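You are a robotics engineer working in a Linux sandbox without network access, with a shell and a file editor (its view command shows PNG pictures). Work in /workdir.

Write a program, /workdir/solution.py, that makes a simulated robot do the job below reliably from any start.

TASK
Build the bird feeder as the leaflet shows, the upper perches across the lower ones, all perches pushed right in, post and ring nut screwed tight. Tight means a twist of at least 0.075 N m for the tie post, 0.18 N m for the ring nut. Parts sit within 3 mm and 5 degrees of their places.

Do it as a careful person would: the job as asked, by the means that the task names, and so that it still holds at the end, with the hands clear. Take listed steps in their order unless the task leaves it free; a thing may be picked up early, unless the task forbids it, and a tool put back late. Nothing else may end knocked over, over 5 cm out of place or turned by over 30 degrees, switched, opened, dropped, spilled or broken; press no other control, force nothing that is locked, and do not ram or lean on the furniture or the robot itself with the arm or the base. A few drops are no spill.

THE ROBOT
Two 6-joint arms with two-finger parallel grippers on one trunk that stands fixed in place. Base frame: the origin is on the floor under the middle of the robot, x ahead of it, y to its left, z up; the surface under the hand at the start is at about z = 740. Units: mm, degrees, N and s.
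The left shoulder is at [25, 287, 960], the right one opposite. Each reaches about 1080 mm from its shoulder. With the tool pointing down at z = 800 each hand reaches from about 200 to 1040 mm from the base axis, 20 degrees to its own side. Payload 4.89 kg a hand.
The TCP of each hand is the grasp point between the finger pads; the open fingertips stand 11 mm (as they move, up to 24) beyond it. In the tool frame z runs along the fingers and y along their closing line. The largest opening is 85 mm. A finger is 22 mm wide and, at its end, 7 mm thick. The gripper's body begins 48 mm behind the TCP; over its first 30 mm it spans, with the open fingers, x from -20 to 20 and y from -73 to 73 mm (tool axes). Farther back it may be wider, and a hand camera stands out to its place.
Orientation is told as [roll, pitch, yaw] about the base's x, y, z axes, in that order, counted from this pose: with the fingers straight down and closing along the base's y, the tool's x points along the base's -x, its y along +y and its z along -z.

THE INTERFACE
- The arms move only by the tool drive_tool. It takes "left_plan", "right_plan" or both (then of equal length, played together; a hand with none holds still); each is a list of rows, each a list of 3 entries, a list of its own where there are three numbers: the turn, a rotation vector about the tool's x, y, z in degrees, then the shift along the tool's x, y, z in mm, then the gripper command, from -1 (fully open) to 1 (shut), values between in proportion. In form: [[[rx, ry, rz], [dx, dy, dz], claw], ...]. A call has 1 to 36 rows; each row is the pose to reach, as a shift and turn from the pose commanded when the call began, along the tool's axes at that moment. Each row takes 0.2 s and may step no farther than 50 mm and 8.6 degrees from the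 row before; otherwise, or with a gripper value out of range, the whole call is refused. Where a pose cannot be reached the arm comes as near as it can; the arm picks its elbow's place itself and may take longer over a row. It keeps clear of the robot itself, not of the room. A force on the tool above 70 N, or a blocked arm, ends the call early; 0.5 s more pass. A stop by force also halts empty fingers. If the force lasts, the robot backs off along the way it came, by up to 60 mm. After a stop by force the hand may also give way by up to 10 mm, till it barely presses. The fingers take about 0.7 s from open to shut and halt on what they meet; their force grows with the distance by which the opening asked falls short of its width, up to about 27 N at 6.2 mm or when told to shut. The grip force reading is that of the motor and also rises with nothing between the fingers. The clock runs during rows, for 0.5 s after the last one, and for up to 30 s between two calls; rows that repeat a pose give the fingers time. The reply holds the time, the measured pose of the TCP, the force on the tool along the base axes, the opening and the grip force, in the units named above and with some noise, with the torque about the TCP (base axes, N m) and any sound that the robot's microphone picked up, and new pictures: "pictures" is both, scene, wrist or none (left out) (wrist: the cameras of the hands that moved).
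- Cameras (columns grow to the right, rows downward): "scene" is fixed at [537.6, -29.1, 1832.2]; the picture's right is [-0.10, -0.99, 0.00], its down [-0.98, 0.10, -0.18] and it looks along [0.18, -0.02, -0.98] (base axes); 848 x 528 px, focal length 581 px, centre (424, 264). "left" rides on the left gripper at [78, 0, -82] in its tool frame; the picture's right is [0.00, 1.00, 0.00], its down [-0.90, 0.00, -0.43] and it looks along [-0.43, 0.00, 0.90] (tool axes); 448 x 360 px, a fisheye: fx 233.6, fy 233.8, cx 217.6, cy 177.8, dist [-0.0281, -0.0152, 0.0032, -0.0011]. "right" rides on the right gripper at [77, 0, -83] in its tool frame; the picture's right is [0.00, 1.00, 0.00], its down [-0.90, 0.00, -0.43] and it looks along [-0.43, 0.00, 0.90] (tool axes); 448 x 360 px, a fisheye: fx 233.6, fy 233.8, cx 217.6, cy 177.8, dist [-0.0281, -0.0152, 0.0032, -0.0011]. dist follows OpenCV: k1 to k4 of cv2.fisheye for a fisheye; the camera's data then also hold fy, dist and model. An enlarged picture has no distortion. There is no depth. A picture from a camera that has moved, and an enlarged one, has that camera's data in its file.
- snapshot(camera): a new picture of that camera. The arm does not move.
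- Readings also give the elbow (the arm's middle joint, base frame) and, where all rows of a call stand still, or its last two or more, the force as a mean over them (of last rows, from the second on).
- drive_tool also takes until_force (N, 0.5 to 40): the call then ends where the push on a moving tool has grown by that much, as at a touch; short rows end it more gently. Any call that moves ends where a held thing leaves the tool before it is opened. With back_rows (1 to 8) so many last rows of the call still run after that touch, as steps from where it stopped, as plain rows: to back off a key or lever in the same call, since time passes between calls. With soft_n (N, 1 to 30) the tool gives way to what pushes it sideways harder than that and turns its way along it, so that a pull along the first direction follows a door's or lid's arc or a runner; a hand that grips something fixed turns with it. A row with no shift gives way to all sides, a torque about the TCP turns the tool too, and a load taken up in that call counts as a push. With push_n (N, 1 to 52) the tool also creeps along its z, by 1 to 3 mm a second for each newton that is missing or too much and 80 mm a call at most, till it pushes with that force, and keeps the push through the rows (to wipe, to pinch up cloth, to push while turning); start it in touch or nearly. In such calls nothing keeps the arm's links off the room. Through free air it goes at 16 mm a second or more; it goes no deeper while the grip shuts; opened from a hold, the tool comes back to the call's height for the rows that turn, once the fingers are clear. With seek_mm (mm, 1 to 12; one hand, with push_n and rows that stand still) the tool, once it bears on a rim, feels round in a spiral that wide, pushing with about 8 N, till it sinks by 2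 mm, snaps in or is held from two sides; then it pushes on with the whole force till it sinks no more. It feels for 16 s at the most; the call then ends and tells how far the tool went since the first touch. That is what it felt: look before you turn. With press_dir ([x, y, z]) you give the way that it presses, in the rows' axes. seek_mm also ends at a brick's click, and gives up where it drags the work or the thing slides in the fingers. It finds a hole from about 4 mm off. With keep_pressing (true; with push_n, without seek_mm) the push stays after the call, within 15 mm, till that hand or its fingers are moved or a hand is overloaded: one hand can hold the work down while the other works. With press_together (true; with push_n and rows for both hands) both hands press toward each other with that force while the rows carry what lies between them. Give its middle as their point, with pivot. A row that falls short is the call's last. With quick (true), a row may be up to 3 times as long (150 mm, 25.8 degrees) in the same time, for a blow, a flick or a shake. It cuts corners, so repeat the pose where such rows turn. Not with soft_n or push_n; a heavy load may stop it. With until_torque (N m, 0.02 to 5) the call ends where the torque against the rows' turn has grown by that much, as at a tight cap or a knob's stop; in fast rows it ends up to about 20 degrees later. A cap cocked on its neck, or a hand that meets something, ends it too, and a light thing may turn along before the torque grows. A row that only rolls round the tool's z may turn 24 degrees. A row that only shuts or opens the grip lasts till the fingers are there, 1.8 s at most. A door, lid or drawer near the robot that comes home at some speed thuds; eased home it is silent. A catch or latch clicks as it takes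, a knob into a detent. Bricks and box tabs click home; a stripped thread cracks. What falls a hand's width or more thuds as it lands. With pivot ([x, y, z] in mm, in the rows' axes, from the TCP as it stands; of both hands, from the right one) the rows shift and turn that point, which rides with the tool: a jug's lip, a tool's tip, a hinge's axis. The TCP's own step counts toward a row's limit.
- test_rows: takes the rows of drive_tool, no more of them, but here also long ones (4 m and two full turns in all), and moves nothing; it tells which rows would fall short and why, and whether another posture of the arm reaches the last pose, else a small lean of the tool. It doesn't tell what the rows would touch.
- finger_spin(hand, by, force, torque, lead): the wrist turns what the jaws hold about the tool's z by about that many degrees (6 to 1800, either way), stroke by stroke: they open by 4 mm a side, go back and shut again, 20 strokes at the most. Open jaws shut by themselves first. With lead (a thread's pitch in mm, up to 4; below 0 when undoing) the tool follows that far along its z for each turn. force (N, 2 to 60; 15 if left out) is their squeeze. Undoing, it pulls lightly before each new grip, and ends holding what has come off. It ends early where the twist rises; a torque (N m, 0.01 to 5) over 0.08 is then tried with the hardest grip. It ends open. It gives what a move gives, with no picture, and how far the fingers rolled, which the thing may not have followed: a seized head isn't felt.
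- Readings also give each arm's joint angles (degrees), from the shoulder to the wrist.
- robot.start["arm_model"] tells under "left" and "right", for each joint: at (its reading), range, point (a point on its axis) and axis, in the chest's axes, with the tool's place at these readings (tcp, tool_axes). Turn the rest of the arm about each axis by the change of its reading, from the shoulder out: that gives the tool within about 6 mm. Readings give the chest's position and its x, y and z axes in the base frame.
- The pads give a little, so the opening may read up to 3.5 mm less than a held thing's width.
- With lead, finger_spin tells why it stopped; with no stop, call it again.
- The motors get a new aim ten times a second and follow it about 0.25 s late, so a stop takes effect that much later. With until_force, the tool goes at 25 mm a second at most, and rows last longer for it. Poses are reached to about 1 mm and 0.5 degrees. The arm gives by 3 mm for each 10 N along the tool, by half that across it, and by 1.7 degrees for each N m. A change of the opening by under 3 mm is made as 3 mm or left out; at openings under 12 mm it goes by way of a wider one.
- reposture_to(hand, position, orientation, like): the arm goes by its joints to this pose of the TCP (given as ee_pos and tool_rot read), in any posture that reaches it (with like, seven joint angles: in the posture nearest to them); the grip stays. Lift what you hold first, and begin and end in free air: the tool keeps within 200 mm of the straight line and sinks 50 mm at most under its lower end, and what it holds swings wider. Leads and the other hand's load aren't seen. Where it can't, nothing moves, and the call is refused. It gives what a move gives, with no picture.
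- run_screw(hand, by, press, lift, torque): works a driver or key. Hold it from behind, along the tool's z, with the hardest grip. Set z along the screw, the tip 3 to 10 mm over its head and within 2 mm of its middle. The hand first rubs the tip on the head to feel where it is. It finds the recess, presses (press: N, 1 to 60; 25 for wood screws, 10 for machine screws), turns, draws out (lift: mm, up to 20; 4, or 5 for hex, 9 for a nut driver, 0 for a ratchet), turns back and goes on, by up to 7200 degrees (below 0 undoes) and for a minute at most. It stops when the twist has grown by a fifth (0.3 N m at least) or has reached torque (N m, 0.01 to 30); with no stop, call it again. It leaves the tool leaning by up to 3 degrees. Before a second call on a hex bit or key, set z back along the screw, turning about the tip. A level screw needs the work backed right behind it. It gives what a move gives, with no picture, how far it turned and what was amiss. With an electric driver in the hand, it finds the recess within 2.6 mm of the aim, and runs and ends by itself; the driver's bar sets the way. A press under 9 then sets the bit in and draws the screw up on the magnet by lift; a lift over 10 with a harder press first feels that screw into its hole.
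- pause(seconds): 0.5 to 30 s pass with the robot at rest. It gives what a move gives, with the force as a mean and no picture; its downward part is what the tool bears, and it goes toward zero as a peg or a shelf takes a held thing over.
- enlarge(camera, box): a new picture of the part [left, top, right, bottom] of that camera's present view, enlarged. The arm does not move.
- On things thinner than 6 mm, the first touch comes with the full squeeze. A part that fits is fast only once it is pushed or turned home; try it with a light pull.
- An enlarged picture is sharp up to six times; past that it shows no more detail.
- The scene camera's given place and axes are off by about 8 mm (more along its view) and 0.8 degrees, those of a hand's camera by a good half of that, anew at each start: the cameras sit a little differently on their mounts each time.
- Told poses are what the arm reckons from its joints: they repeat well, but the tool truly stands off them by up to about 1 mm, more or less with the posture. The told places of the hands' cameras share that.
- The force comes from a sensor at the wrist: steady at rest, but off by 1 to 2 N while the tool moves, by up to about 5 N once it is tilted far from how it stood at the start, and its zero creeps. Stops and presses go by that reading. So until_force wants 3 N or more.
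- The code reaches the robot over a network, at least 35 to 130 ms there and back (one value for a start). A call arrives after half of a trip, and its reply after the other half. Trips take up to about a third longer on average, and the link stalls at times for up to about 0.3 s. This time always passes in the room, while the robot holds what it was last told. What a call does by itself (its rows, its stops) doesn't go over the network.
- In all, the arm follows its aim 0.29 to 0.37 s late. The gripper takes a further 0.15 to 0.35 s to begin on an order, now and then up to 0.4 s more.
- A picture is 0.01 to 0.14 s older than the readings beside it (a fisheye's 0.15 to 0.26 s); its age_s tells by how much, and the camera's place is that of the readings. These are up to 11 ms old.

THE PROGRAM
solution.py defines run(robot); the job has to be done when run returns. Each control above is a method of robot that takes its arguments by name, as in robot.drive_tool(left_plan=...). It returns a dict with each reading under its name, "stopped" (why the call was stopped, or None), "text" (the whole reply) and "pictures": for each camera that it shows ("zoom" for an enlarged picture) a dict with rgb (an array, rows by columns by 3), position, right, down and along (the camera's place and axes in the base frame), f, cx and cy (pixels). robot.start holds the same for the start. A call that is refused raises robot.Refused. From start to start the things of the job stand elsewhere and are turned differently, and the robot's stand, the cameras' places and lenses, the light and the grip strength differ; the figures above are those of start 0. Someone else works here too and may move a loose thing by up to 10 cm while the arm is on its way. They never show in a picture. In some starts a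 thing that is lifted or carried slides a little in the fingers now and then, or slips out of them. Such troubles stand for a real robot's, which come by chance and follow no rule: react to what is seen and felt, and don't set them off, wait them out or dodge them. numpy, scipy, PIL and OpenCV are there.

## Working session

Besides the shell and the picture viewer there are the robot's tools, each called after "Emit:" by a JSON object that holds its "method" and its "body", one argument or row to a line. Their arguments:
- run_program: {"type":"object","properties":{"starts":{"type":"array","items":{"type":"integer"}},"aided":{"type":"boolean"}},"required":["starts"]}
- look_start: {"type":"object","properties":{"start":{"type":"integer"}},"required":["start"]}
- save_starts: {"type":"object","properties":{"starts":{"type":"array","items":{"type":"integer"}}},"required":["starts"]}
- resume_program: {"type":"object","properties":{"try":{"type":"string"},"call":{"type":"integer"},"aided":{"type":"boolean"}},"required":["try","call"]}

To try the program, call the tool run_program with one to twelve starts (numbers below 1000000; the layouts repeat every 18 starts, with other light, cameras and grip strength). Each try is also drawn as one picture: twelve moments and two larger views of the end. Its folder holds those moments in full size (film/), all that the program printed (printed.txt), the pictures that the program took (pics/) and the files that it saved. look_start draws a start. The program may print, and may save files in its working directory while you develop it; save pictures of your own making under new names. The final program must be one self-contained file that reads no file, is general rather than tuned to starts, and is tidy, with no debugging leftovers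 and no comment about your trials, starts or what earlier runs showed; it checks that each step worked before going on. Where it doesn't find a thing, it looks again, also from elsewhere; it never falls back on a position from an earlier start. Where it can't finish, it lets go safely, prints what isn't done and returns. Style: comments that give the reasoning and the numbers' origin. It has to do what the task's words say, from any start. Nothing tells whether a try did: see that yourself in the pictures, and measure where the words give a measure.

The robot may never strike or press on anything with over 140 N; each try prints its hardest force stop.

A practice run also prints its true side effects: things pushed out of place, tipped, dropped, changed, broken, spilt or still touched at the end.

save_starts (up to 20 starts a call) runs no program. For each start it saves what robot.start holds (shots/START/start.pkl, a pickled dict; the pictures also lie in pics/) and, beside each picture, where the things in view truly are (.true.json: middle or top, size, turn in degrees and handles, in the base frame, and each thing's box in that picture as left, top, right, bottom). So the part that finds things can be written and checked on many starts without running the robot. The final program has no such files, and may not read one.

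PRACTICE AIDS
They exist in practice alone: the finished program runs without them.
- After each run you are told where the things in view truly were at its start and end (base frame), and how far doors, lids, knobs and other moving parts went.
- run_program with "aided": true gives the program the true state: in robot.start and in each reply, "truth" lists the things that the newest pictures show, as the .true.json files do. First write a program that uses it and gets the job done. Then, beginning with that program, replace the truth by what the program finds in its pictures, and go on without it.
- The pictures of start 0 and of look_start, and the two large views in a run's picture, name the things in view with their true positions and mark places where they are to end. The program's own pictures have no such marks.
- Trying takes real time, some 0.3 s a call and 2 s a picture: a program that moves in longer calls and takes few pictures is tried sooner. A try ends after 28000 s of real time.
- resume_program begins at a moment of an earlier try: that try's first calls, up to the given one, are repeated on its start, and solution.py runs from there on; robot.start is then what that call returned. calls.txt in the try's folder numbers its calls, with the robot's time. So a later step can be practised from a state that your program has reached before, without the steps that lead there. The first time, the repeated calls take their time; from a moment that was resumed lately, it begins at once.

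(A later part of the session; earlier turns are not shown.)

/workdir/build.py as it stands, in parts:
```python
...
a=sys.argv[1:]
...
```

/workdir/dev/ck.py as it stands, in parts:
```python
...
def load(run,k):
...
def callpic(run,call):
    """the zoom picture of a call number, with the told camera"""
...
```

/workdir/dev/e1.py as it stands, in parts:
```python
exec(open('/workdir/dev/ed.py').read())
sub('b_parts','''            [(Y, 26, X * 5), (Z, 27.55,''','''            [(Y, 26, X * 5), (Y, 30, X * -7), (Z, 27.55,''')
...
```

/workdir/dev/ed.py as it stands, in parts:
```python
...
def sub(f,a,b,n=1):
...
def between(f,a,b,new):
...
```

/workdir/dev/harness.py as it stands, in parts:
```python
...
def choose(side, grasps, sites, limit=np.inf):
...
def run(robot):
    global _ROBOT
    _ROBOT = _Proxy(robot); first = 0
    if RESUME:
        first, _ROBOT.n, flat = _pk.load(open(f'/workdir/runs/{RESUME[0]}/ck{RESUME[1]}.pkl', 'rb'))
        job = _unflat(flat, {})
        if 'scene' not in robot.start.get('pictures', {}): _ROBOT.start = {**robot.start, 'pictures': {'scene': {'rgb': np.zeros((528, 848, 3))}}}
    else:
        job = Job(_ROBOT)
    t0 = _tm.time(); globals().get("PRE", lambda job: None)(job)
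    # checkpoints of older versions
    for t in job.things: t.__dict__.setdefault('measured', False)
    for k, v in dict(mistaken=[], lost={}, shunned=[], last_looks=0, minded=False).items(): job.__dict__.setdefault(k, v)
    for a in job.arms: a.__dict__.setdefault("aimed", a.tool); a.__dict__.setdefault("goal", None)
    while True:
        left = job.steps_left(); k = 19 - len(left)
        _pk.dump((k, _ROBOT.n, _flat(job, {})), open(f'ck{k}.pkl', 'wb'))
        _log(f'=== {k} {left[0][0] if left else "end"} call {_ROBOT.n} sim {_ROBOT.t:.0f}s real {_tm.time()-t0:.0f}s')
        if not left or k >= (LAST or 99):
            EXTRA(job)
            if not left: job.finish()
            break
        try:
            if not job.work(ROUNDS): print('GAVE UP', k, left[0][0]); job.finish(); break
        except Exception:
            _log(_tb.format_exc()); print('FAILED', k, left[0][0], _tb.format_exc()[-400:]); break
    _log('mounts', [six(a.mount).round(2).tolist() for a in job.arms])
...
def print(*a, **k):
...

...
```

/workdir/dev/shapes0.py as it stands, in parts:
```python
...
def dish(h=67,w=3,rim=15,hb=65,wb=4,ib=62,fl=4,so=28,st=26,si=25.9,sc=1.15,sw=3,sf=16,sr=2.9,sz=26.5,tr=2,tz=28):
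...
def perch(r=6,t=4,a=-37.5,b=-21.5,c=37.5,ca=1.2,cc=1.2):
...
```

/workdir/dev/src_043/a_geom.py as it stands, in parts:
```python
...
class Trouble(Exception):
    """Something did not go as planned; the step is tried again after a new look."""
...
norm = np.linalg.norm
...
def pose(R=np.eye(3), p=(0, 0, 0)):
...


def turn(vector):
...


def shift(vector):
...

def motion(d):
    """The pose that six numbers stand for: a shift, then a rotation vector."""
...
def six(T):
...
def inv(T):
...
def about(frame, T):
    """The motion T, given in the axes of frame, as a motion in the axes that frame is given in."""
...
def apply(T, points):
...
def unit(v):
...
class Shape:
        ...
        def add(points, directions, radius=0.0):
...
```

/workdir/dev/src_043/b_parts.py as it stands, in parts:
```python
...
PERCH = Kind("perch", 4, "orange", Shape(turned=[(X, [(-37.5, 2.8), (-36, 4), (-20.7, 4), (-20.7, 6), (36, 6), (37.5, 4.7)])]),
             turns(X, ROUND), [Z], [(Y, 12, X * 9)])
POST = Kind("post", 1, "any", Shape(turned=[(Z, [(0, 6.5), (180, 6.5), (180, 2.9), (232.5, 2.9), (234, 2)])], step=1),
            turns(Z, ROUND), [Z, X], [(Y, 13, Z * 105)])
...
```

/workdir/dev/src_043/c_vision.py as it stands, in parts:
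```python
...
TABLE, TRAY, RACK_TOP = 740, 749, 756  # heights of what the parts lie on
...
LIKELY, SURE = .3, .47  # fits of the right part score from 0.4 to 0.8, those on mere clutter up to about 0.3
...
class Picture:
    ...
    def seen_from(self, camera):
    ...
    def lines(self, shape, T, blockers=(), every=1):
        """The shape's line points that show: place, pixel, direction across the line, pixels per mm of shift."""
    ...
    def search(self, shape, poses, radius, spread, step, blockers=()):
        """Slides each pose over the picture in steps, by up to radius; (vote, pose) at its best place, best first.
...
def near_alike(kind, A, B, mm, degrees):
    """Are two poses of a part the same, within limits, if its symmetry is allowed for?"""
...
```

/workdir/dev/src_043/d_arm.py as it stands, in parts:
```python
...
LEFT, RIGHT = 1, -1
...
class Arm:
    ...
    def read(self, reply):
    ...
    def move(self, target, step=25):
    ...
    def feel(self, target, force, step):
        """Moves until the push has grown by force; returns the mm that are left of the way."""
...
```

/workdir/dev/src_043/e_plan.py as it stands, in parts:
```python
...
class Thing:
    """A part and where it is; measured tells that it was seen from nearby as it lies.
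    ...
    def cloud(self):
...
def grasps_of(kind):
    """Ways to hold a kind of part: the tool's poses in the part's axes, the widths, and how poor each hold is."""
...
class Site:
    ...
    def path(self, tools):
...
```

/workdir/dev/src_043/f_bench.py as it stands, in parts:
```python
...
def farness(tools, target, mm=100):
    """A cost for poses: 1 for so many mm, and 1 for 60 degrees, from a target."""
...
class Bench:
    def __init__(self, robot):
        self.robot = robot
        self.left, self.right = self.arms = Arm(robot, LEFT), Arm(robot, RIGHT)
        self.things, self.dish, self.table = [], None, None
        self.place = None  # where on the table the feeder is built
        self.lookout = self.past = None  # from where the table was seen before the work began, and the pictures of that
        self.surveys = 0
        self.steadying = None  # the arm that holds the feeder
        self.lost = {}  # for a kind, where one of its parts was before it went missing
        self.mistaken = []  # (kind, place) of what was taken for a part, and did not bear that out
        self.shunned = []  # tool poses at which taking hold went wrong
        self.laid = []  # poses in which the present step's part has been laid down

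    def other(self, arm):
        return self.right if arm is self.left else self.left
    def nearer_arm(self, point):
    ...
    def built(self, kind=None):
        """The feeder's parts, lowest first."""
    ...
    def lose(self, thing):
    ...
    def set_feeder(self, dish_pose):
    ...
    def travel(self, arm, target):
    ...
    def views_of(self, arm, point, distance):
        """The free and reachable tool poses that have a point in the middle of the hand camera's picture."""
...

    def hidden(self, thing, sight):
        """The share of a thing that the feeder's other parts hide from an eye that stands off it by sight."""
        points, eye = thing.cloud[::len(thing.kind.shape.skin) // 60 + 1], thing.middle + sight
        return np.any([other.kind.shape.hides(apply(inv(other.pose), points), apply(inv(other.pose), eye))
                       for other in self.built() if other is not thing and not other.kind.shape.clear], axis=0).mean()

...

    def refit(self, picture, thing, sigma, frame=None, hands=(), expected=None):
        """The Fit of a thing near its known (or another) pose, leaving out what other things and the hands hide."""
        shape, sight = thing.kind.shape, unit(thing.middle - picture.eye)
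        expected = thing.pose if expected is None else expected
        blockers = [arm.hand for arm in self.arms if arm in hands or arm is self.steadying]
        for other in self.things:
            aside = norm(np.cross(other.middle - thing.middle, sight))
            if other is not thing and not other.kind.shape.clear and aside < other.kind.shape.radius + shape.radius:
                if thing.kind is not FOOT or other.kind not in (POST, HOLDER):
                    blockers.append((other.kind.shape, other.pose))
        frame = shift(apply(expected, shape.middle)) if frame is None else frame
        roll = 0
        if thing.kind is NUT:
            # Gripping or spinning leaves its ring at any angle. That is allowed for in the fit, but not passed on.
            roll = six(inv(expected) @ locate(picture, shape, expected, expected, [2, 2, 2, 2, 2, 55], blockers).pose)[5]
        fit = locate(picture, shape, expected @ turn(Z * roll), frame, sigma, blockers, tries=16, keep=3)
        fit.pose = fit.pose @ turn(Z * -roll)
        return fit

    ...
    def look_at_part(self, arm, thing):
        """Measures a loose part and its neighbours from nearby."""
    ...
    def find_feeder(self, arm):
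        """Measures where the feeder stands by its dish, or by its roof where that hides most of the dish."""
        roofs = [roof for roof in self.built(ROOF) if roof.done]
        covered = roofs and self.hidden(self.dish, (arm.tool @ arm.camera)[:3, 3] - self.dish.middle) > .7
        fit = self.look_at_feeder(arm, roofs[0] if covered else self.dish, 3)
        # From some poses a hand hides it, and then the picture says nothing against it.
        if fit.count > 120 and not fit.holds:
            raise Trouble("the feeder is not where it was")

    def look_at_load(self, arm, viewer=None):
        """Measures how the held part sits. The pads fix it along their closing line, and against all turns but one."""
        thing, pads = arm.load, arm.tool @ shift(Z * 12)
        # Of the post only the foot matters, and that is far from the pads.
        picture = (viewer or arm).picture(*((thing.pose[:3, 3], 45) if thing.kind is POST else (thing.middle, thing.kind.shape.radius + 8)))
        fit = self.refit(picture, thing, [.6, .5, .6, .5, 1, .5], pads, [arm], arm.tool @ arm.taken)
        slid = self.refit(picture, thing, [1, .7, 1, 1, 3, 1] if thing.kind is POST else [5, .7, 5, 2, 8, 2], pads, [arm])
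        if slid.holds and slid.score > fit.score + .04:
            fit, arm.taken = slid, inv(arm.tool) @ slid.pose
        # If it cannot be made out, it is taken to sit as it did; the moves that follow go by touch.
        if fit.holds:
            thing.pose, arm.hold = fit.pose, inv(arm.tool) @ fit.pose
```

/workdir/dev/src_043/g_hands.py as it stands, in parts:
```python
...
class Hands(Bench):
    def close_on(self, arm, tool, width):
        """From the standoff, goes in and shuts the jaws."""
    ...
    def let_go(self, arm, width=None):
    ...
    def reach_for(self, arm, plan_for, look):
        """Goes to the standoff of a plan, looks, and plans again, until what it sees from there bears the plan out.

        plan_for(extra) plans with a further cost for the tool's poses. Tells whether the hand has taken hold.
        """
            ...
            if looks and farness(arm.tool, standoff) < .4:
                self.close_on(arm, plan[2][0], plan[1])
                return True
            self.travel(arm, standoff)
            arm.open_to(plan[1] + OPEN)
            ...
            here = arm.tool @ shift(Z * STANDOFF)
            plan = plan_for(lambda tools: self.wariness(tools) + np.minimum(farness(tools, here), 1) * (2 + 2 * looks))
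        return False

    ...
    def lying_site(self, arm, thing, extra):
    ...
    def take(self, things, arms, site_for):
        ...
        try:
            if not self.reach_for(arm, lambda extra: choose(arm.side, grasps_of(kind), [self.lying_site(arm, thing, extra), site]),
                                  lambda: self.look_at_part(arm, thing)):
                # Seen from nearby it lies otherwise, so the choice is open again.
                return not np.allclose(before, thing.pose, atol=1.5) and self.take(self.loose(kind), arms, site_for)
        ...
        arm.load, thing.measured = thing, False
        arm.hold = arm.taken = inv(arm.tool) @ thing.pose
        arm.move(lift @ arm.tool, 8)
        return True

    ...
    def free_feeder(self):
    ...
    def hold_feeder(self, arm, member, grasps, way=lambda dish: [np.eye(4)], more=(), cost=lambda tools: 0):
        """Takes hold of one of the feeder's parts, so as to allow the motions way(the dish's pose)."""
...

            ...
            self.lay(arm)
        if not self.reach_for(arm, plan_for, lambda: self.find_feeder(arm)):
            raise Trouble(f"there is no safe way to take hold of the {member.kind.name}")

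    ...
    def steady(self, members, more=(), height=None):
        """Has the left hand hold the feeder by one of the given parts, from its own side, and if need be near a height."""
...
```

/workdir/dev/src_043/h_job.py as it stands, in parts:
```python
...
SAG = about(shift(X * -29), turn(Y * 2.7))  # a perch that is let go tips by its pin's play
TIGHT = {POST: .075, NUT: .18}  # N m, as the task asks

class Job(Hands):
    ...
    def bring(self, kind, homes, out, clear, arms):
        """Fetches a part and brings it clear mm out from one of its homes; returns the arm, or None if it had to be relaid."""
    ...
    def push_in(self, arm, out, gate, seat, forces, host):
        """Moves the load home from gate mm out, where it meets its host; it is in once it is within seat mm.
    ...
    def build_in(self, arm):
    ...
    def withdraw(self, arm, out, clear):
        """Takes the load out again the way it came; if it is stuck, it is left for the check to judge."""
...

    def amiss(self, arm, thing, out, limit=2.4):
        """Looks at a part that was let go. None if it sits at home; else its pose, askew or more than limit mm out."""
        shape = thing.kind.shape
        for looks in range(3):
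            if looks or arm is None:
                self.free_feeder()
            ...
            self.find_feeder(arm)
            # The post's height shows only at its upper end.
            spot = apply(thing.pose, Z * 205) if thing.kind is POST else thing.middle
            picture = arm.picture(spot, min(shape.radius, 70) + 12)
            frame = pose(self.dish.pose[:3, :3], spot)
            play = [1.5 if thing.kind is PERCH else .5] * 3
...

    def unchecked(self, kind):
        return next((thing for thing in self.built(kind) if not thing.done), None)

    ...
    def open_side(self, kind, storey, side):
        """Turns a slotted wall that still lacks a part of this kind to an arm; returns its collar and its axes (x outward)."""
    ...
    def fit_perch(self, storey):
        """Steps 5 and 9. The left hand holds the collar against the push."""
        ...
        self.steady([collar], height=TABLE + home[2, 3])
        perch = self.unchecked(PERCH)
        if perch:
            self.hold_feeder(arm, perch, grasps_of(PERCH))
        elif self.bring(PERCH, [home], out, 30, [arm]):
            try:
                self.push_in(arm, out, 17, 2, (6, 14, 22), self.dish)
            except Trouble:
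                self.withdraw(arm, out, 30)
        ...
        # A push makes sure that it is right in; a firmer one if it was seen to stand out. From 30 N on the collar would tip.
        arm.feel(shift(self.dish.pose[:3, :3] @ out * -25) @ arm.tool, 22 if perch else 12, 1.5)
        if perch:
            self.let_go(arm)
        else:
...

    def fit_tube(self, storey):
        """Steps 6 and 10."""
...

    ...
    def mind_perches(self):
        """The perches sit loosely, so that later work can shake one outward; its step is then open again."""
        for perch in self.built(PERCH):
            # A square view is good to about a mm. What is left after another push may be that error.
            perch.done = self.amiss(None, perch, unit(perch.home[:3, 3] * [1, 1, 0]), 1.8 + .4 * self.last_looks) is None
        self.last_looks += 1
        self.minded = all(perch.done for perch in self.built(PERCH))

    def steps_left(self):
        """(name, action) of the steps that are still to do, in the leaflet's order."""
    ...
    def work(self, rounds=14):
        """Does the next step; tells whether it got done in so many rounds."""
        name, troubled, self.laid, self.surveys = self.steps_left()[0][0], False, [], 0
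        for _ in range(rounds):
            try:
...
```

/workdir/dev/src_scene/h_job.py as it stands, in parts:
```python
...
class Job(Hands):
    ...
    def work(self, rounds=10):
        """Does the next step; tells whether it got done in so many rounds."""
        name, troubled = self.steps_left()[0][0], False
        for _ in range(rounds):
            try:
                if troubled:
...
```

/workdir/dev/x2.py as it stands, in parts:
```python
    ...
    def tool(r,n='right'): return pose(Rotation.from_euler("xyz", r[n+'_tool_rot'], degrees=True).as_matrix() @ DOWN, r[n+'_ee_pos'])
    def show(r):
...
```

View /workdir/pics/m.png

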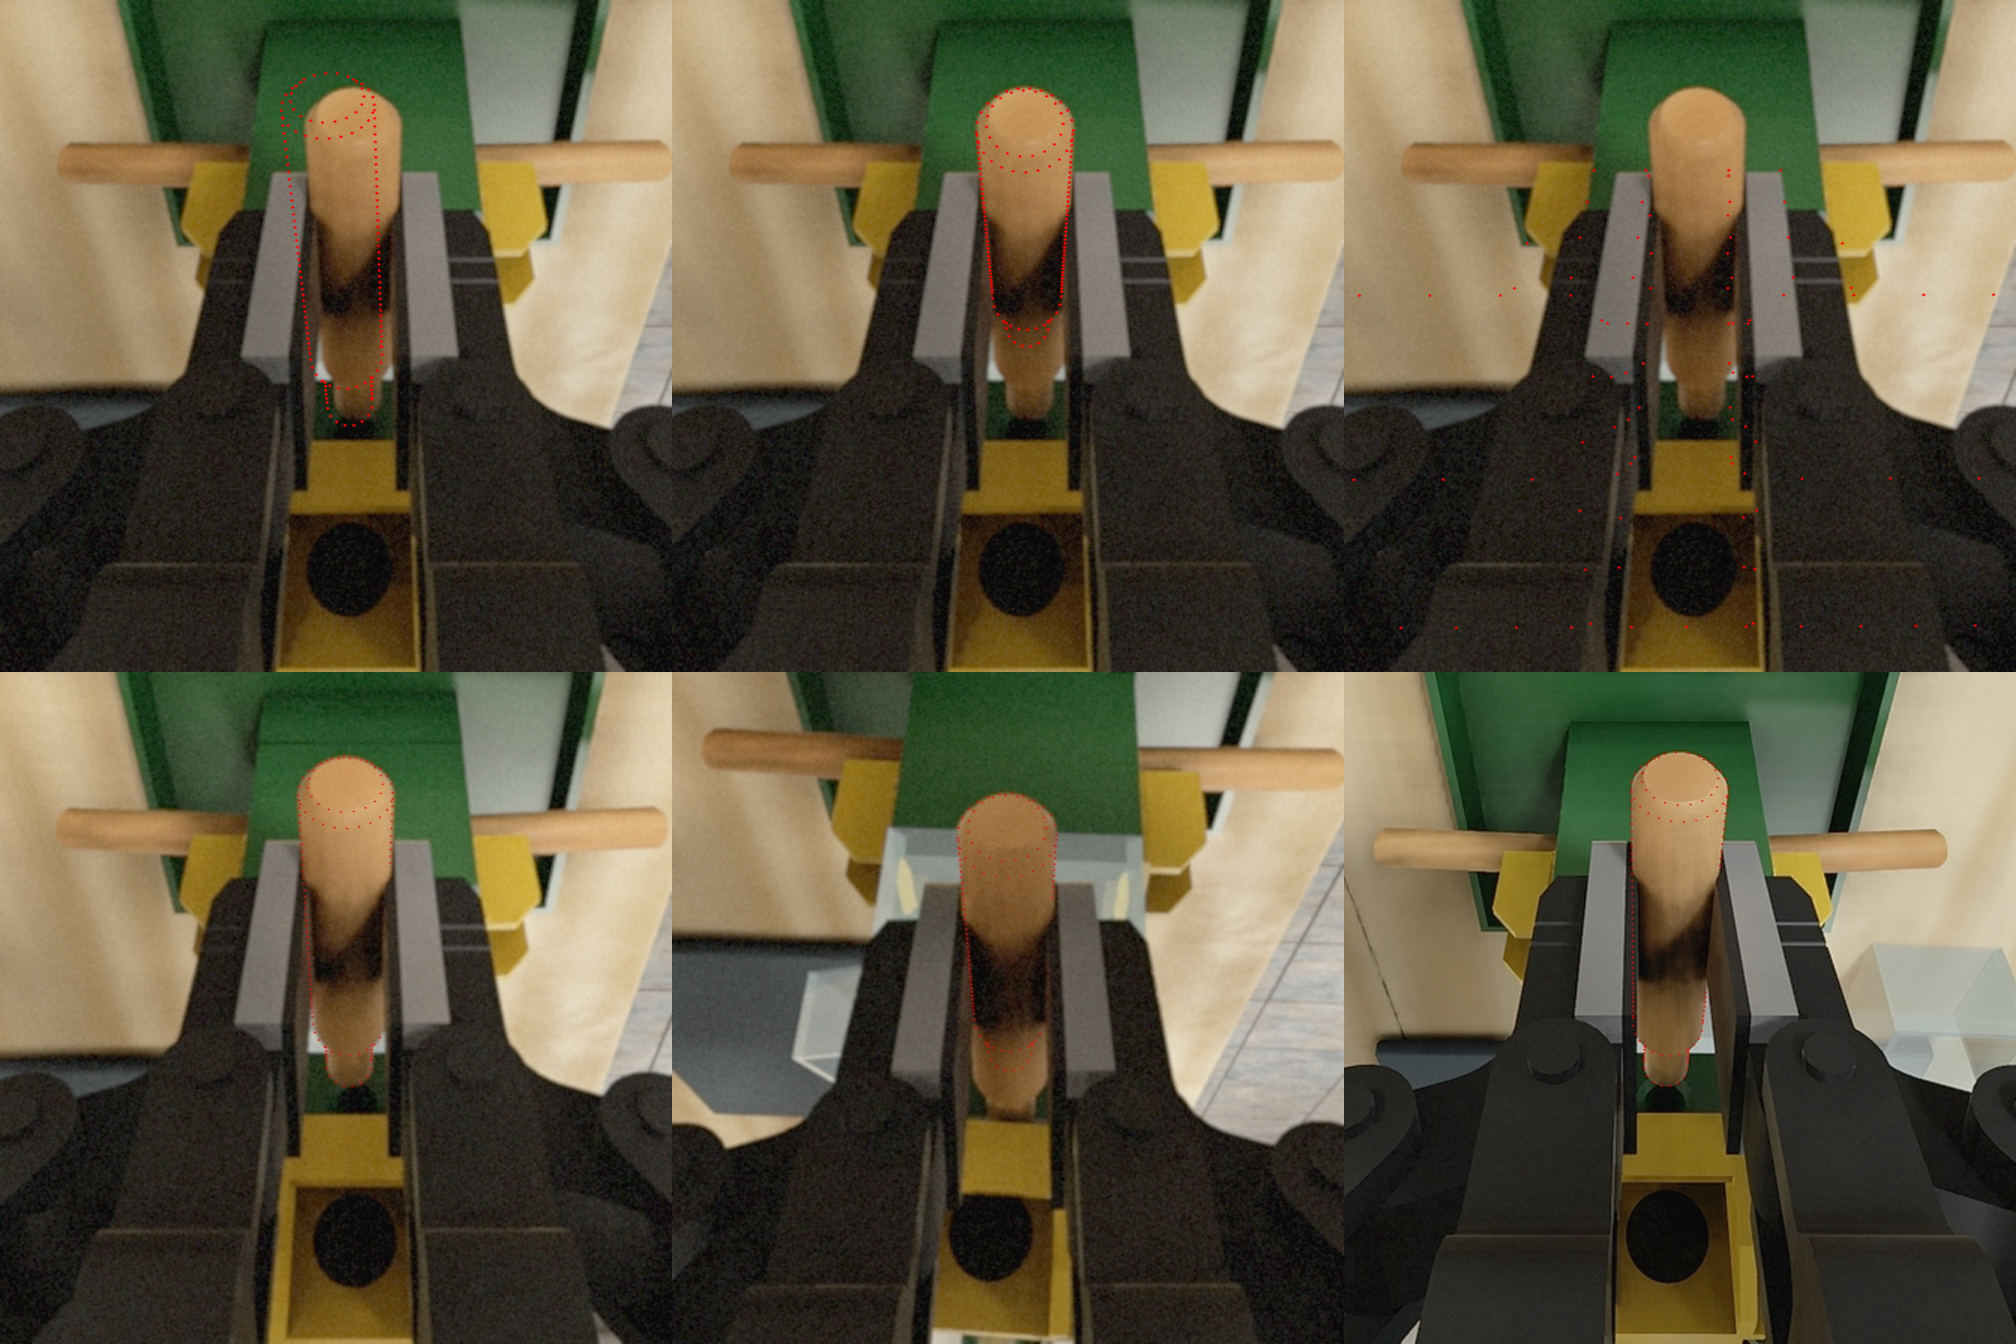

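```bash
cd /workdir; cat > /tmp/e2.py <<'EOF'
exec(open('/workdir/dev/ed.py').read())
# --- in-hand measurement
sub('f_bench','''        fit = self.refit(picture, thing, [.6, .5, .6, .5, 1, .5], pads, [arm], arm.tool @ arm.taken)
        slid = self.refit(picture, thing, [1, .7, 1, 1, 3, 1] if thing.kind is POST else [5, .7, 5, 2, 8, 2], pads, [arm])
''','''        # What is left of the camera's error shifts even the pads by up to 2 mm in its picture.
        fit = self.refit(picture, thing, [.6, 1.2, .6, .8, 1, .8], pads, [arm], arm.tool @ arm.taken)
        slid = self.refit(picture, thing, [1, 1.2, 1, 1, 3, 1] if thing.kind is POST else [5, 1.2, 5, 2, 10, 2], pads, [arm], tries=60)
''')
sub('f_bench','''frame=None, hands=(), expected=None):''','''frame=None, hands=(), expected=None, tries=16):''')
sub('f_bench','''frame, sigma, blockers, tries=16, keep=3)''','''frame, sigma, blockers, tries, 2 + tries // 12)''')
sub('f_bench','''    def hidden(self, thing, sight):
        """The share of a thing that the feeder's other parts hide from an eye that stands off it by sight."""
        points, eye = thing.cloud[::len(thing.kind.shape.skin) // 60 + 1], thing.middle + sight
''','''    def hidden(self, thing, eye):
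        """The share of a thing that the feeder's other parts hide from an eye."""
        points = thing.cloud[::len(thing.kind.shape.skin) // 60 + 1]
''')
sub('f_bench','''(arm.tool @ arm.camera)[:3, 3] - self.dish.middle) > .7''','''(arm.tool @ arm.camera)[:3, 3]) > .7''')
sub('f_bench','''        self.laid = []  # poses in which the present step's part has been laid down
''','''        self.laid = []  # poses in which the present step's part has been laid down
        self.viewed = []  # tool poses from which it has been checked
''')
sub('h_job','''        name, troubled, self.laid, self.surveys = self.steps_left()[0][0], False, [], 0
''','''        name, troubled = self.steps_left()[0][0], False
        self.laid, self.viewed, self.surveys = [], [], 0
''')
sub('g_hands','''                self.close_on(arm, plan[2][0], plan[1])
                return True
''','''                self.close_on(arm, plan[2][0], plan[1])
                return plan[2][0]
''')
sub('g_hands','''Tells whether the hand has taken hold.''','''Returns the pose that it took hold at, or None.''')
sub('g_hands','''(2 + 2 * looks))
        return False''','''(2 + 2 * looks))
        return None''')
sub('g_hands','''            if not self.reach_for(arm, lambda extra: choose(arm.side, grasps_of(kind), [self.lying_site(arm, thing, extra), site]),
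                                  lambda: self.look_at_part(arm, thing)):
''','''            tool = self.reach_for(arm, lambda extra: choose(arm.side, grasps_of(kind), [self.lying_site(arm, thing, extra), site]),
                                  lambda: self.look_at_part(arm, thing))
            if tool is None:
''')
sub('g_hands','''        arm.hold = arm.taken = inv(arm.tool) @ thing.pose
        arm.move(lift''','''        # Where the hand stands a little off the grasp, the pads have drawn the part into line between them.
        arm.hold = arm.taken = inv(tool @ motion(six(inv(tool) @ arm.tool) * [1, 0, 1, 0, 1, 0])) @ thing.pose
        arm.move(lift''')
sub('g_hands','''        if not self.reach_for(arm, plan_for, lambda: self.find_feeder(arm)):''','''        if self.reach_for(arm, plan_for, lambda: self.find_feeder(arm)) is None:''')
# --- checks
between('h_job','''    def amiss(self''','''    def unchecked(self''','''    def view(self, arm, thing, spot, out):
        """Goes to see a spot on a part: best from somewhere new and near, square to the way out, with nothing in between."""
        views = np.vstack([self.views_of(arm, spot, distance) for distance in (190, 260, 330)])
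        if not len(views):
            raise Trouble(f"the {thing.kind.name} cannot be viewed")
        eyes = (views @ arm.camera)[:, :3, 3]
        cost = np.abs(np.minimum(farness(views, arm.tool), 3) - 1.5) + sum(1.5 * (farness(views, tool) < .7) for tool in self.viewed)
        cost += norm(eyes - spot, axis=1) / 150 + 6 * np.abs(unit(eyes - spot) @ self.dish.pose[:3, :3] @ out)
        self.viewed.append(views[(cost + [8 * self.hidden(thing, eye) for eye in eyes]).argmin()])
        self.travel(arm, self.viewed[-1])

    def amiss(self, arm, thing, out, limit=2.4):
        """Looks at a part that was let go. None if it sits at home; else its pose, askew or more than limit mm out.

        arm: the one that has it in view, if any.
        """
        # The post's height shows only at its upper end.
        shape = thing.kind.shape
        spot = Z * 205 if thing.kind is POST else shape.middle
        for looks in range(3):
            if looks or arm is None:
                self.free_feeder()
                arm = arm or self.nearer_arm(thing.middle)
                self.view(arm, thing, apply(thing.pose, spot), out)
            self.find_feeder(arm)
            frame = pose(self.dish.pose[:3, :3], apply(thing.pose, spot))
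            picture = arm.picture(frame[:3, 3], min(shape.radius, 70) + 12)
            play = [1.5 if thing.kind is PERCH else .5] * 3
            home, along = (self.refit(picture, thing, np.r_[.6 + mm * np.abs(out), play], frame, [arm]) for mm in (0, 3))
            if thing.kind is PERCH:
                askew = self.refit(picture, thing, [3, .8, 1.5, 1, 4, 2], thing.pose @ DROOP, [arm], thing.pose @ DROOP)
            else:
                askew = self.refit(picture, thing, [3, 3, 5, 5, 5, 5 + 5 * looks], frame, [arm])
            # A fit with more freedom always scores a little higher, so it has to win clearly, and not by hiding lines.
            for fit in (along, askew):
                fit.score *= min((fit.count + 10) / (home.count + 10), 1)
            if askew.score > max(home.score, along.score, LIKELY) + .08:
                return None if near_alike(thing.kind, askew.pose, thing.pose, limit, 4) else askew.pose
            best = along if along.score > home.score + .02 else home
            if best.holds:
                return best.pose if (apply(best.pose, shape.middle) - thing.middle) @ frame[:3, :3] @ out > limit else None
        self.lose(thing)
        raise Trouble(f"the {thing.kind.name} is not in its place")

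''')
sub('h_job','''        # The post's height shows only at its upper end.
        shape = thing.kind.shape
        spot = Z * 205 if thing.kind is POST else shape.middle
''','''        shape = thing.kind.shape
        spot = Z * 205 if thing.kind is POST else shape.middle  # the post's height shows only at its upper end
''')
sub('h_job','''TIGHT = {''','''DROOP = shift(X * 9) @ about(shift(X * -33), turn(Y * 7))  # and by so much more if the pin is only half in
TIGHT = {''')
between('h_job','''        perch = self.unchecked(PERCH)
        if perch:
            self.hold_feeder''','''    def fit_tube''','''        perch = next((perch for perch in self.built(PERCH) if norm((perch.home - home)[:3, 3]) < 30), None)
        if perch:
            # It was seen to stand out. It is levelled about its pin, lest that jam.
            self.hold_feeder(arm, perch, grasps_of(PERCH))
            axis, level_axis = perch.pose[:3, 0], self.dish.pose[:3, :3] @ out
            arm.move(about(shift(apply(perch.pose, X * -33)), turn(np.degrees(np.cross(axis, level_axis)))) @ arm.tool)
        elif self.bring(PERCH, [home], out, 30, [arm]):
            try:
                self.push_in(arm, out, 17, 2, (6, 14, 22), self.dish)
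            except Trouble:
                self.withdraw(arm, out, 30)
                raise
        else:
            return
        # A push makes sure that it is right in, the second time a firmer one. From 30 N on the collar would tip.
        arm.feel(shift(self.dish.pose[:3, :3] @ out * -25) @ arm.tool, 22 if perch else 12, 1.5)
        arm.load, arm.goal = perch or arm.load, home @ SAG
        self.build_in(arm)
        # A look may be off by a mm or two, so the firmer push counts for more; a last look follows.
        self.check_perch(perch or self.unchecked(PERCH), 4 if perch else 2.4)

    def check_perch(self, perch, limit):
        seen = self.amiss(None, perch, unit(perch.home[:3, 3] * [1, 1, 0]), limit)
        perch.done = seen is None
        if not perch.done:
            perch.home, perch.pose = inv(self.dish.pose) @ seen, seen

''')
sub('h_job','''        perch = next((perch for perch in self.built(PERCH) if norm((perch.home - home)[:3, 3]) < 30), None)
        if perch:
''','''        perch = next((perch for perch in self.built(PERCH) if norm((perch.home - home)[:3, 3]) < 30), None)
        again = perch is not None
        if again:
''')
sub('h_job','''            try:
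                self.push_in(arm, out, 17, 2,''','''            perch = arm.load
            try:
                self.push_in(arm, out, 17, 2,''')
sub('h_job','''22 if perch else 12, 1.5)
        arm.load, arm.goal = perch or arm.load, home @ SAG
''','''22 if again else 12, 1.5)
        arm.load, arm.goal = perch, home @ SAG
''')
sub('h_job','''self.check_perch(perch or self.unchecked(PERCH), 4 if perch else 2.4)''','''self.check_perch(perch, 4 if again else 2.4)''')
sub('h_job','''            perch.done = self.amiss(None, perch, unit(perch.home[:3, 3] * [1, 1, 0]), 1.8 + .4 * self.last_looks) is None
''','''            self.check_perch(perch, 1.8 + .4 * self.last_looks)
''')
EOF
python3 /tmp/e2.py && python3 build.py && sed -n '/def fit_perch/,/def fit_tube/p' src/h_job.py; sed -i 's/dict(mistaken=\[\], lost={}/dict(viewed=[], mistaken=[], lost={}/' dev/harness.py; cat dev/ed.py
```

```text
    def fit_perch(self, storey):
        """Steps 5 and 9. The left hand holds the collar against the push."""
        collar, wall = self.open_side(PERCH, storey, RIGHT)
        arm, out, home = self.right, wall[:3, 0], wall @ shift([49, 0, 17.7])
        self.steady([collar], height=TABLE + home[2, 3])
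        perch = next((perch for perch in self.built(PERCH) if norm((perch.home - home)[:3, 3]) < 30), None)
        again = perch is not None
        if again:
            # It was seen to stand out. It is levelled about its pin, lest that jam.
            self.hold_feeder(arm, perch, grasps_of(PERCH))
            axis, level_axis = perch.pose[:3, 0], self.dish.pose[:3, :3] @ out
            arm.move(about(shift(apply(perch.pose, X * -33)), turn(np.degrees(np.cross(axis, level_axis)))) @ arm.tool)
        elif self.bring(PERCH, [home], out, 30, [arm]):
            perch = arm.load
            try:
                self.push_in(arm, out, 17, 2, (6, 14, 22), self.dish)
            except Trouble:
                self.withdraw(arm, out, 30)
                raise
        else:
            return
        # A push makes sure that it is right in, the second time a firmer one. From 30 N on the collar would tip.
        arm.feel(shift(self.dish.pose[:3, :3] @ out * -25) @ arm.tool, 22 if again else 12, 1.5)
        arm.load, arm.goal = perch, home @ SAG
        self.build_in(arm)
        # A look may be off by a mm or two, so the firmer push counts for more; a last look follows.
        self.check_perch(perch, 4 if again else 2.4)

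    def check_perch(self, perch, limit):
        seen = self.amiss(None, perch, unit(perch.home[:3, 3] * [1, 1, 0]), limit)
        perch.done = seen is None
        if not perch.done:
            perch.home, perch.pose = inv(self.dish.pose) @ seen, seen

    def fit_tube(self, storey):
def _p(f): return '/workdir/'+f if '/' in f else f'/workdir/src/{f}.py'
def sub(f,a,b,n=1):
    f=_p(f); s=open(f).read(); assert s.count(a)>=1,(f,a); open(f,'w').write(s.replace(a,b) if n==0 else s.replace(a,b,n))
def between(f,a,b,new):
    f=_p(f); s=open(f).read(); i=s.index(a); j=s.index(b,i); open(f,'w').write(s[:i]+new+s[j:])
```

```bash
cd /workdir; cat > /tmp/e3.py <<'EOF'
exec(open('/workdir/dev/ed.py').read())
between('h_job','''    def fit_perch(self''','''    def fit_tube''','''    def fit_perch(self, storey):
        """Steps 5 and 9."""
        collar, wall = self.open_side(PERCH, storey, RIGHT)
        home = wall @ shift([49, 0, 17.7])
        perch = next((perch for perch in self.built(PERCH) if norm((perch.home - home)[:3, 3]) < 30), None)
        stood_out = perch is not None and perch.measured
        if stood_out or perch is None:
            perch = self.push_perch(perch, collar, home)
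        if perch:
            perch.home = home @ SAG
            # A look may be off by a mm or two, so a second, firmer push counts for more; a last look follows.
            self.check_perch(perch, 4 if stood_out else 2.4)

    def push_perch(self, perch, collar, home):
        """Pushes in a perch that stands out, or else a new one, while the left hand holds the collar; returns the perch."""
        arm, out, force = self.right, home[:3, 0], 22 if perch else 12  # from 30 N on the collar would tip
        self.steady([collar], height=TABLE + home[2, 3])
        if perch:
            perch.measured = False
            self.hold_feeder(arm, perch, grasps_of(PERCH))
            # It is levelled about its pin, lest that jam.
            lean = np.degrees(np.cross(perch.pose[:3, 0], self.dish.pose[:3, :3] @ out))
            arm.move(about(shift(apply(perch.pose, X * -33)), turn(lean)) @ arm.tool)
            arm.load, arm.goal, arm.hold = perch, home, inv(arm.tool) @ perch.pose
        elif self.bring(PERCH, [home], out, 30, [arm]):
            perch = arm.load
            try:
                self.push_in(arm, out, 17, 2, (6, 14, 22), self.dish)
            except Trouble:
                self.withdraw(arm, out, 30)
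                raise
        if perch:
            arm.feel(shift(self.dish.pose[:3, :3] @ out * -25) @ arm.tool, force, 1.5)
            self.build_in(arm)
        return perch

    def check_perch(self, perch, limit):
        """Views a perch from the side. If it stands out by more than limit mm, its step is open again."""
        self.set_feeder(self.dish.pose)
        perch.done = perch.measured = False
        seen = self.amiss(None, perch, unit(perch.home[:3, 3] * [1, 1, 0]), limit)
        perch.done, perch.measured = seen is None, True
        if not perch.done:
            perch.home, perch.pose = inv(self.dish.pose) @ seen, seen

''')
sub('h_job','''            arm.load, arm.goal, arm.hold = perch, home, inv(arm.tool) @ perch.pose
''','')
sub('h_job','''            arm.feel(shift(self.dish.pose[:3, :3] @ out * -25) @ arm.tool, force, 1.5)
            self.build_in(arm)
''','''            arm.feel(shift(self.dish.pose[:3, :3] @ out * -25) @ arm.tool, force, 1.5)
            perch.home = home
            self.set_feeder(self.dish.pose)
            self.let_go(arm)
''')
sub('h_job','''        """The perches sit loosely, so that later work can shake one outward; its step is then open again."""''','''        """The perches sit loosely, so that later work can shake one outward."""''')
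EOF
python3 /tmp/e3.py && python3 build.py; cat > dev/t_load.py <<'EOF'
"""in-hand fits of perches on recorded pictures, with made-up slides"""
import sys,re; sys.path.insert(0,'/workdir/dev')
from ck import *
rng=np.random.default_rng(1); E=[]
for run in sys.argv[1:]:
    L=open(f'/workdir/runs/{run}/log.txt').read().split('\n'); step=0; got=set()
    for i,l in enumerate(L):
        if l.startswith('==='): step=int(l.split()[1])
        m=re.match(r'\s+#(\d+) fit perch ([\d.]+) n\d+ at \[(.*?)\]',l)
        if m and re.search(r' g1[12]\.\d',L[i-1]) and step not in got and step in (6,7,12,13):
            got.add(step); j=load(run,step); a=j.right; p=callpic(run,int(m[1])); tool=p.camera@inv(a.camera); p=p.seen_from(about(tool,a.mount)@p.camera)
            a.tool,a.gap=tool,11.6; j.steadying=None; a.picture=lambda *x:p
            pads=tool@shift(Z*12); at=np.array(m[3].split(),float); ax=unit(np.cross(Z,tool[:3,1])); ax*=-np.sign(ax[1])
            T=pose(np.c_[ax,np.cross(Z,ax),Z],at); T=shift(tool[:3,1]*-apply(inv(tool),at)[1])@T
            th=Thing(PERCH,T); j.things=[th]; a.load=th; a.taken=a.hold=inv(tool)@T
            j.look_at_load(a); true=th.pose; out=f'{run[9:]} #{m[1]} {six(inv(pads)@true@inv(T)@pads).round(1)} |'
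            for k in range(6):
                d=rng.uniform(-1,1,6)*[7,0,5,0,18,0]; th.pose=about(pads,motion(d))@T; a.taken=a.hold=inv(tool)@th.pose
                j.look_at_load(a); e=norm(apply(th.pose,X*-37)-apply(true,X*-37)); E.append(e); out+=f' {e:.1f}'
            print(out,flush=True)
print(len(E),np.mean(np.array(E)<2),np.mean(np.array(E)<4))
EOF
cd dev; python3 t_load.py 043_start200 043_start202 043_start203 > /tmp/a.txt 2>&1 & python3 t_load.py 043_start204 043_start205 041_start172 > /tmp/b.txt 2>&1; wait; cat /tmp/a.txt /tmp/b.txt
```

```text
200 #233 [ 0.  -0.3 -0.   0.   0.2  0.1] | 0.5 0.5 0.1 0.2 0.6 0.3
200 #270 [-0.  -0.3 -0.1 -0.   0.2 -0.1] | 0.2 0.2 0.6 13.4 0.3 1.2
200 #471 [-0.1 -0.3 -0.   0.   0.4  0.1] | 0.6 0.5 0.3 0.5 0.2 0.4
200 #508 [-0.1 -0.4 -0.1  0.   0.3 -0. ] | 1.2 0.8 0.2 0.1 0.5 0.9
202 #241 [ 0. -0.  0.  0. -0.  0.] | 1.6 13.2 1.1 1.4 0.5 8.9
202 #280 [-0.   0.5 -0.1  0.  -0.1  0.2] | 16.5 16.0 0.9 0.3 1.0 0.2
202 #426 [-0.1  0.5 -0.1  0.1  0.   0.5] | 11.9 0.3 0.5 12.7 0.2 12.6
202 #464 [-0.5  0.5 -0.4  0.1  0.3  0.5] | 4.4 0.3 12.8 0.5 2.5 14.4
203 #241 [ 0.   0.1 -0.1 -0.1 -0.  -0.2] | 0.4 0.3 0.2 0.3 3.4 9.1
203 #278 [-0.1  0.1 -0.1 -0.1  0.4 -0.2] | 1.8 0.1 0.2 0.1 0.2 1.7
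203 #406 [ 0.1  0.1 -0.  -0.1 -0.4 -0.2] | 13.6 0.1 0.0 0.5 0.1 0.3
203 #443 [-0.1  0.1 -0.  -0.   0.4 -0.1] | 0.5 0.1 0.2 0.2 0.2 0.0
72 0.7916666666666666 0.8194444444444444
204 #232 [-0.1 -0.6 -0.  -0.   0.6 -0.1] | 0.3 0.3 0.1 0.5 0.4 0.1
204 #269 [-0.  -0.6 -0.   0.   0.  -0. ] | 0.3 0.3 0.7 5.6 0.2 0.9
204 #413 [-0.  -0.6  0.   0.   0.1 -0. ] | 0.1 0.1 0.1 0.9 0.1 0.0
204 #450 [-0.1 -0.6 -0.1  0.   0.2 -0.1] | 0.7 1.4 0.2 0.1 0.3 5.1
205 #228 [-0.1 -1.4 -0.   0.1  0.4 -0.1] | 1.3 0.5 0.1 0.2 1.7 0.6
205 #266 [-0.2 -1.4 -0.   0.1  0.6 -0.1] | 8.4 0.2 0.4 0.1 0.3 0.5
205 #396 [-0.2 -1.4 -0.   0.1  0.6  0.1] | 0.4 0.1 0.1 0.1 0.1 0.2
205 #433 [-0.2 -1.4 -0.   0.1  0.6  0.1] | 0.1 0.3 0.4 0.3 0.3 0.4
172 #347 [ 0.  -1.1  0.  -0.  -0.1 -0.3] | 0.2 0.0 0.2 0.1 0.1 10.3
172 #384 [-0.  -1.1  0.  -0.   0.3 -0.2] | 0.8 1.2 0.2 0.5 0.2 0.1
172 #753 [ 0.  -1.1 -0.1 -0.   0.1 -0.3] | 18.0 0.2 0.2 1.0 0.2 0.7
172 #791 [ 0.  -1.1 -0.1  0.   0.2 -0.2] | 1.1 0.6 0.2 22.1 0.8 0.3
72 0.9166666666666666 0.9166666666666666
```

```bash
cd /workdir/dev; sed -e 's/; out+=f. {e:.1f}.$/; sc=lambda P:j.refit(p,th,[.2]*6,pads,[a],P); f1,f2=sc(th.pose),sc(true); out+=f" {e:.0f}({f1.score:.2f}n{f1.count} vs {f2.score:.2f}n{f2.count} d{d[[0,2,4]].round()} got{six(inv(pads)@th.pose@inv(true)@pads)[[0,2,4]].round()})"*int(e>4)/' t_load.py > /tmp/t_load2.py; python3 /tmp/t_load2.py 043_start200 043_start202 043_start203 > /tmp/a.txt 2>&1 & python3 /tmp/t_load2.py 043_start204 043_start205 041_start172 > /tmp/b.txt 2>&1; wait; cat /tmp/a.txt /tmp/b.txt | grep vs | sed 's/\[.*\] |//'
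```

```text
200 #270  13(0.18n141 vs 0.36n134 d[-4.  4. 14.] got[-4.  4. 13.])
202 #241  13(0.08n157 vs 0.15n136 d[  7.  -2. -14.] got[  7.  -2. -14.]) 9(0.08n131 vs 0.15n136 d[-2. -5. 17.] got[-2. -5. 17.])
202 #280  16(0.09n157 vs 0.27n129 d[  3.  -3. -17.] got[  3.  -3. -17.]) 16(0.14n147 vs 0.27n129 d[ 7.  3. 11.] got[ 7.  4. 11.])
202 #426  12(0.10n152 vs 0.31n131 d[ -7.   2. -12.] got[ -6.   2. -12.]) 13(0.34n124 vs 0.31n131 d[ 6.  2. 16.] got[ 2.  2. 12.]) 13(0.34n126 vs 0.31n131 d[-3.  2.  4.] got[ 2.  3. 12.])
202 #464  4(0.28n130 vs 0.29n133 d[ -1.  -3. -17.] got[ 0. -2. -3.]) 13(0.32n125 vs 0.29n133 d[ 5. -4.  9.] got[ 3.  1. 12.]) 14(0.33n126 vs 0.29n133 d[ 2. -5. 10.] got[ 3.  2. 14.])
203 #241  9(0.31n129 vs 0.40n149 d[-6. -3. 17.] got[-9.  0. 10.])
203 #406  14(0.38n124 vs 0.41n141 d[ 5.  3. 15.] got[ 2.  3. 12.])
204 #269  6(0.29n129 vs 0.36n134 d[-4.  4. 14.] got[-2.  4.  1.])
204 #450  5(0.32n129 vs 0.39n133 d[  3.  -4. -10.] got[ 1. -2. -3.])
205 #266  8(0.27n117 vs 0.43n119 d[  3.  -3. -17.] got[-0. -2. -7.])
172 #347  10(0.08n140 vs 0.42n118 d[-6. -3. 17.] got[-6. -3. 17.])
172 #753  18(0.36n118 vs 0.43n119 d[ 5.  3. 15.] got[ 3.  3. 17.])
172 #791  22(0.30n132 vs 0.43n120 d[-6.  5. 13.] got[ 2.  7. 19.])
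```

```bash
cd /workdir; python3 - <<'EOF'
exec(open('/workdir/dev/ed.py').read())
sub('f_bench','tries, 2 + tries // 12)','tries, tries // 5)')
sub('f_bench','pads, [arm], tries=60)','pads, [arm], tries=150)')
EOF
cd dev; time (python3 /tmp/t_load2.py 043_start200 043_start202 043_start203 > /tmp/a.txt 2>&1 & python3 /tmp/t_load2.py 043_start204 043_start205 041_start172 > /tmp/b.txt 2>&1; wait); cat /tmp/a.txt /tmp/b.txt | grep -E 'vs|^72' | sed 's/\[.*\] |//'; cat /tmp/a.txt | cut -d'|' -f1
```

```text
202 #426  12(0.10n152 vs 0.31n131 d[ -7.   2. -12.] got[ -6.   2. -12.]) 12(0.34n126 vs 0.31n131 d[-6. -3. -2.] got[ 2.  3. 12.]) 13(0.34n124 vs 0.31n131 d[ 6.  2. 16.] got[ 2.  2. 12.]) 13(0.34n126 vs 0.31n131 d[-3.  2.  4.] got[ 2.  3. 12.])
202 #464  13(0.31n133 vs 0.34n125 d[ -1.  -3. -17.] got[ -1.  -4. -12.]) 13(0.30n133 vs 0.34n125 d[-4. -0. -7.] got[ -2.  -3. -12.])
203 #241  10(0.34n127 vs 0.40n149 d[-6. -3. 17.] got[-9.  1. 11.])
72 0.875 0.9027777777777778
72 1.0 1.0
200 #233 [ 0.  -0.3 -0.   0.   0.2  0.1] 
200 #270 [-0.  -0.3 -0.1 -0.   0.2 -0.1] 
200 #471 [-0.1 -0.3 -0.   0.   0.4  0.1] 
200 #508 [-0.1 -0.4 -0.1  0.   0.3 -0. ] 
202 #241 [ 0. -0.  0.  0. -0.  0.] 
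202 #280 [-0.   0.5 -0.1  0.  -0.1  0.2] 
202 #426 [-0.1  0.5 -0.1  0.1  0.   0.5] 
202 #464 [ 1.6  0.5  1.8  0.1 12.4  0.7] 
203 #241 [ 0.   0.1 -0.1 -0.1 -0.  -0.2] 
203 #278 [-0.1  0.1 -0.1 -0.1  0.4 -0.2] 
203 #406 [ 0.1  0.1 -0.  -0.1 -0.4 -0.2] 
203 #443 [-0.1  0.1 -0.  -0.   0.4 -0.1] 
72 0.875 0.9027777777777778
real	0m38.696s
user	1m14.043s
sys	0m0.293s
```

```bash
cd /workdir; python3 - <<'EOF'
exec(open('/workdir/dev/ed.py').read())
sub('f_bench','''        if slid.holds and slid.score > fit.score + .04:
''','''        # The pads' edges and shadows can pass for a part that has slid, so the farther it has, the clearer that must show.
        mm = norm(apply(slid.pose - fit.pose, thing.kind.shape.corners), axis=1).max()
        if slid.holds and slid.score > fit.score + .03 + min(.007 * mm, .1):
''')
EOF
grep -n "^def apply" -A4 src/a_geom.py; grep -n "corners" src/a_geom.py | head -5
cd dev; (python3 /tmp/t_load2.py 043_start200 043_start202 043_start203 > /tmp/a.txt 2>&1 & python3 /tmp/t_load2.py 043_start204 043_start205 041_start172 > /tmp/b.txt 2>&1; wait); cat /tmp/a.txt /tmp/b.txt | grep -E 'vs|^72' | sed 's/\[.*\] |//'; cat /tmp/a.txt | cut -d'|' -f1 | grep 202; cd ..;  W=170 ./lg 043_start200 10 10 | grep -vE 'plan' | sed -n '18,48p'
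```

```text
71:def apply(T, points):
72-    return np.asarray(points, float) @ T[:3, :3].T + T[:3, 3]
73-
74-
75-def unit(v):
143:            self.solids += [apply(T, corners) for corners in shape.solids]
149:        for corners, faces in zip(solids, self.faces):
150:            for points, direction in self._creases(corners, faces, step):
156:        self.corners = np.vstack(self.solids)
157:        self.middle = (self.corners.min(0) + self.corners.max(0)) / 2
202 #280  12(0.08n146 vs 0.27n129 d[ 5.  1. 10.] got[ 5.  1. 10.]) 6(0.08n150 vs 0.27n129 d[-6.  0.  1.] got[-6.  0.  1.])
202 #426  12(0.10n152 vs 0.31n131 d[ -7.   2. -12.] got[ -6.   2. -12.]) 12(0.34n126 vs 0.31n131 d[-6. -3. -2.] got[ 2.  3. 12.]) 13(0.34n124 vs 0.31n131 d[ 6.  2. 16.] got[ 2.  2. 12.]) 13(0.34n126 vs 0.31n131 d[-3.  2.  4.] got[ 2.  3. 12.])
202 #464  9(0.07n146 vs 0.29n133 d[ 5. -4.  9.] got[ 5. -4.  9.]) 13(0.34n126 vs 0.29n133 d[-5. -2. -3.] got[ 2.  3. 12.]) 13(0.33n125 vs 0.29n133 d[ 6. -4. -1.] got[ 3.  1. 12.]) 13(0.33n125 vs 0.29n133 d[ 2. -5. 10.] got[ 3.  2. 12.])
203 #241  10(0.34n127 vs 0.40n149 d[-6. -3. 17.] got[-9.  1. 11.])
72 0.8194444444444444 0.8472222222222222
72 1.0 1.0
202 #241 [ 0. -0.  0.  0. -0.  0.] 
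202 #280 [-0.   0.5 -0.1  0.  -0.1  0.2] 
202 #426 [-0.1  0.5 -0.1  0.1  0.   0.5] 
202 #464 [-0.5  0.5 -0.4  0.1  0.3  0.5] 
 recognised port 0.64 at [826.1 311. 763.4] up [-0. -0. 1.]
 #340 fit port 0.64 n521 at [826. 310.8 763.1] moved [0.2 0.3 0.4 -0.1 -0. -0. ]
 #341 fit tube 0.45 n236 at [763.4 289. 768.7] moved [-0.3 -0.1 -0.8 -0.1 0.2 -0.1]
 #342 786s l 2 p[847.9 337. 841.7] r[-0. -15. -129.] F[-0.4 -0.4 0.5] g37.2
 #343 790s l 16 {'until_force': 5} p[836.1 324.1 778.1] r[0. -15. -129.] F[-0.8 -0.8 0.6] g37.2
 #344 792s l 1 p[836.1 324. 778.2] r[0. -15. -129.] F[-0.8 -0.9 0.6] g26.0
 #345 794s l 9 p[836.3 323.6 823.4] r[0. -15. -129.] F[-1.2 -0.6 0.1] g26.0
 #346 799s l 22 p[704.6 28.7 946.7] r[0. -15. -90.] F[0.9 2.2 1.1] g26.0
 #347 fit port 0.10 n404 at [704.4 12.8 930.5] moved [0.7 -0.6 0.6 0.1 0.8 0. ]
 #347 fit port 0.26 n422 at [704.1 14.4 922.5] moved [3.8 -0.2 7. 2.3 5.5 1.8]
 #348 fit dish 0.49 n625 at [704.3 -19.3 753.6] moved [1. 1.7 -0.6 0. -0.1 -0. ]
 #349 fit collar 0.46 n246 at [703.1 -21.9 878.6] moved [-1. -2.4 1. 0.2 0.1 -0.1]
 #350 801s l 2 p[702.4 27.4 942.3] r[2. -20. -89.] F[-0.7 2.8 3.3] g26.0
 #351 808s l 27 {'until_force': 8} p[702.4 27.5 906.1] r[2. -20. -88.] F[-0.2 1.5 2.1] g26.0
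 left -5.1
 #352 811s l 15 {'until_force': 10} p[702. 27.2 943.6] r[2. -20. -89.] F[-1.5 -0.5 0.5] g26.0
 #353 fit port 0.21 n422 at [703.4 10.6 921.1] moved [-0.1 0.3 -0.1 0. -0.4 0. ]
 #353 fit port 0.54 n363 at [703.7 8.3 917.7] moved [-6.6 -0.5 2.1 -2.9 19. -0.9]
 #354 fit collar 0.16 n313 at [702.8 -21.5 880.3] moved [-0.3 0.4 1.7 -0. -0.1 0.3]
 #355 814s l 6 p[703.5 37.3 937.9] r[-0. -39. -90.] F[-1.2 0.3 1.4] g26.0
 #356 820s l 27 {'until_force': 8} p[703.7 37.3 901.8] r[-0. -39. -90.] F[-1.7 -1. 1.4] g26.0
 left -5.1
 left -5.1
 #357 823s l 15 {'until_force': 10} p[703.1 37.4 939.2] r[0. -39. -90.] F[-0.7 -0.8 1.2] g26.0
 #358 fit port 0.52 n359 at [702.9 11.2 921.1] moved [0.2 -0.2 -0.2 -0. 0. -0.1]
 #358 fit port 0.52 n359 at [702.9 11.2 921.1] moved [0.2 -0.2 -0.3 -0. 0.1 -0.1]
 #359 fit collar 0.11 n411 at [702.8 -21.7 879.8] moved [-0.3 0.2 1.2 0. -0. -0.1]
 #360 825s l 2 p[703.3 37.4 938.3] r[-0. -39. -90.] F[-1.1 -0.6 0.8] g26.0
 #361 831s l 27 {'until_force': 8} p[704.3 37.7 901.2] r[-0. -39. -90.] F[-1.6 -0.9 2. ] g26.0
 left -5.7
 left -5.7
```

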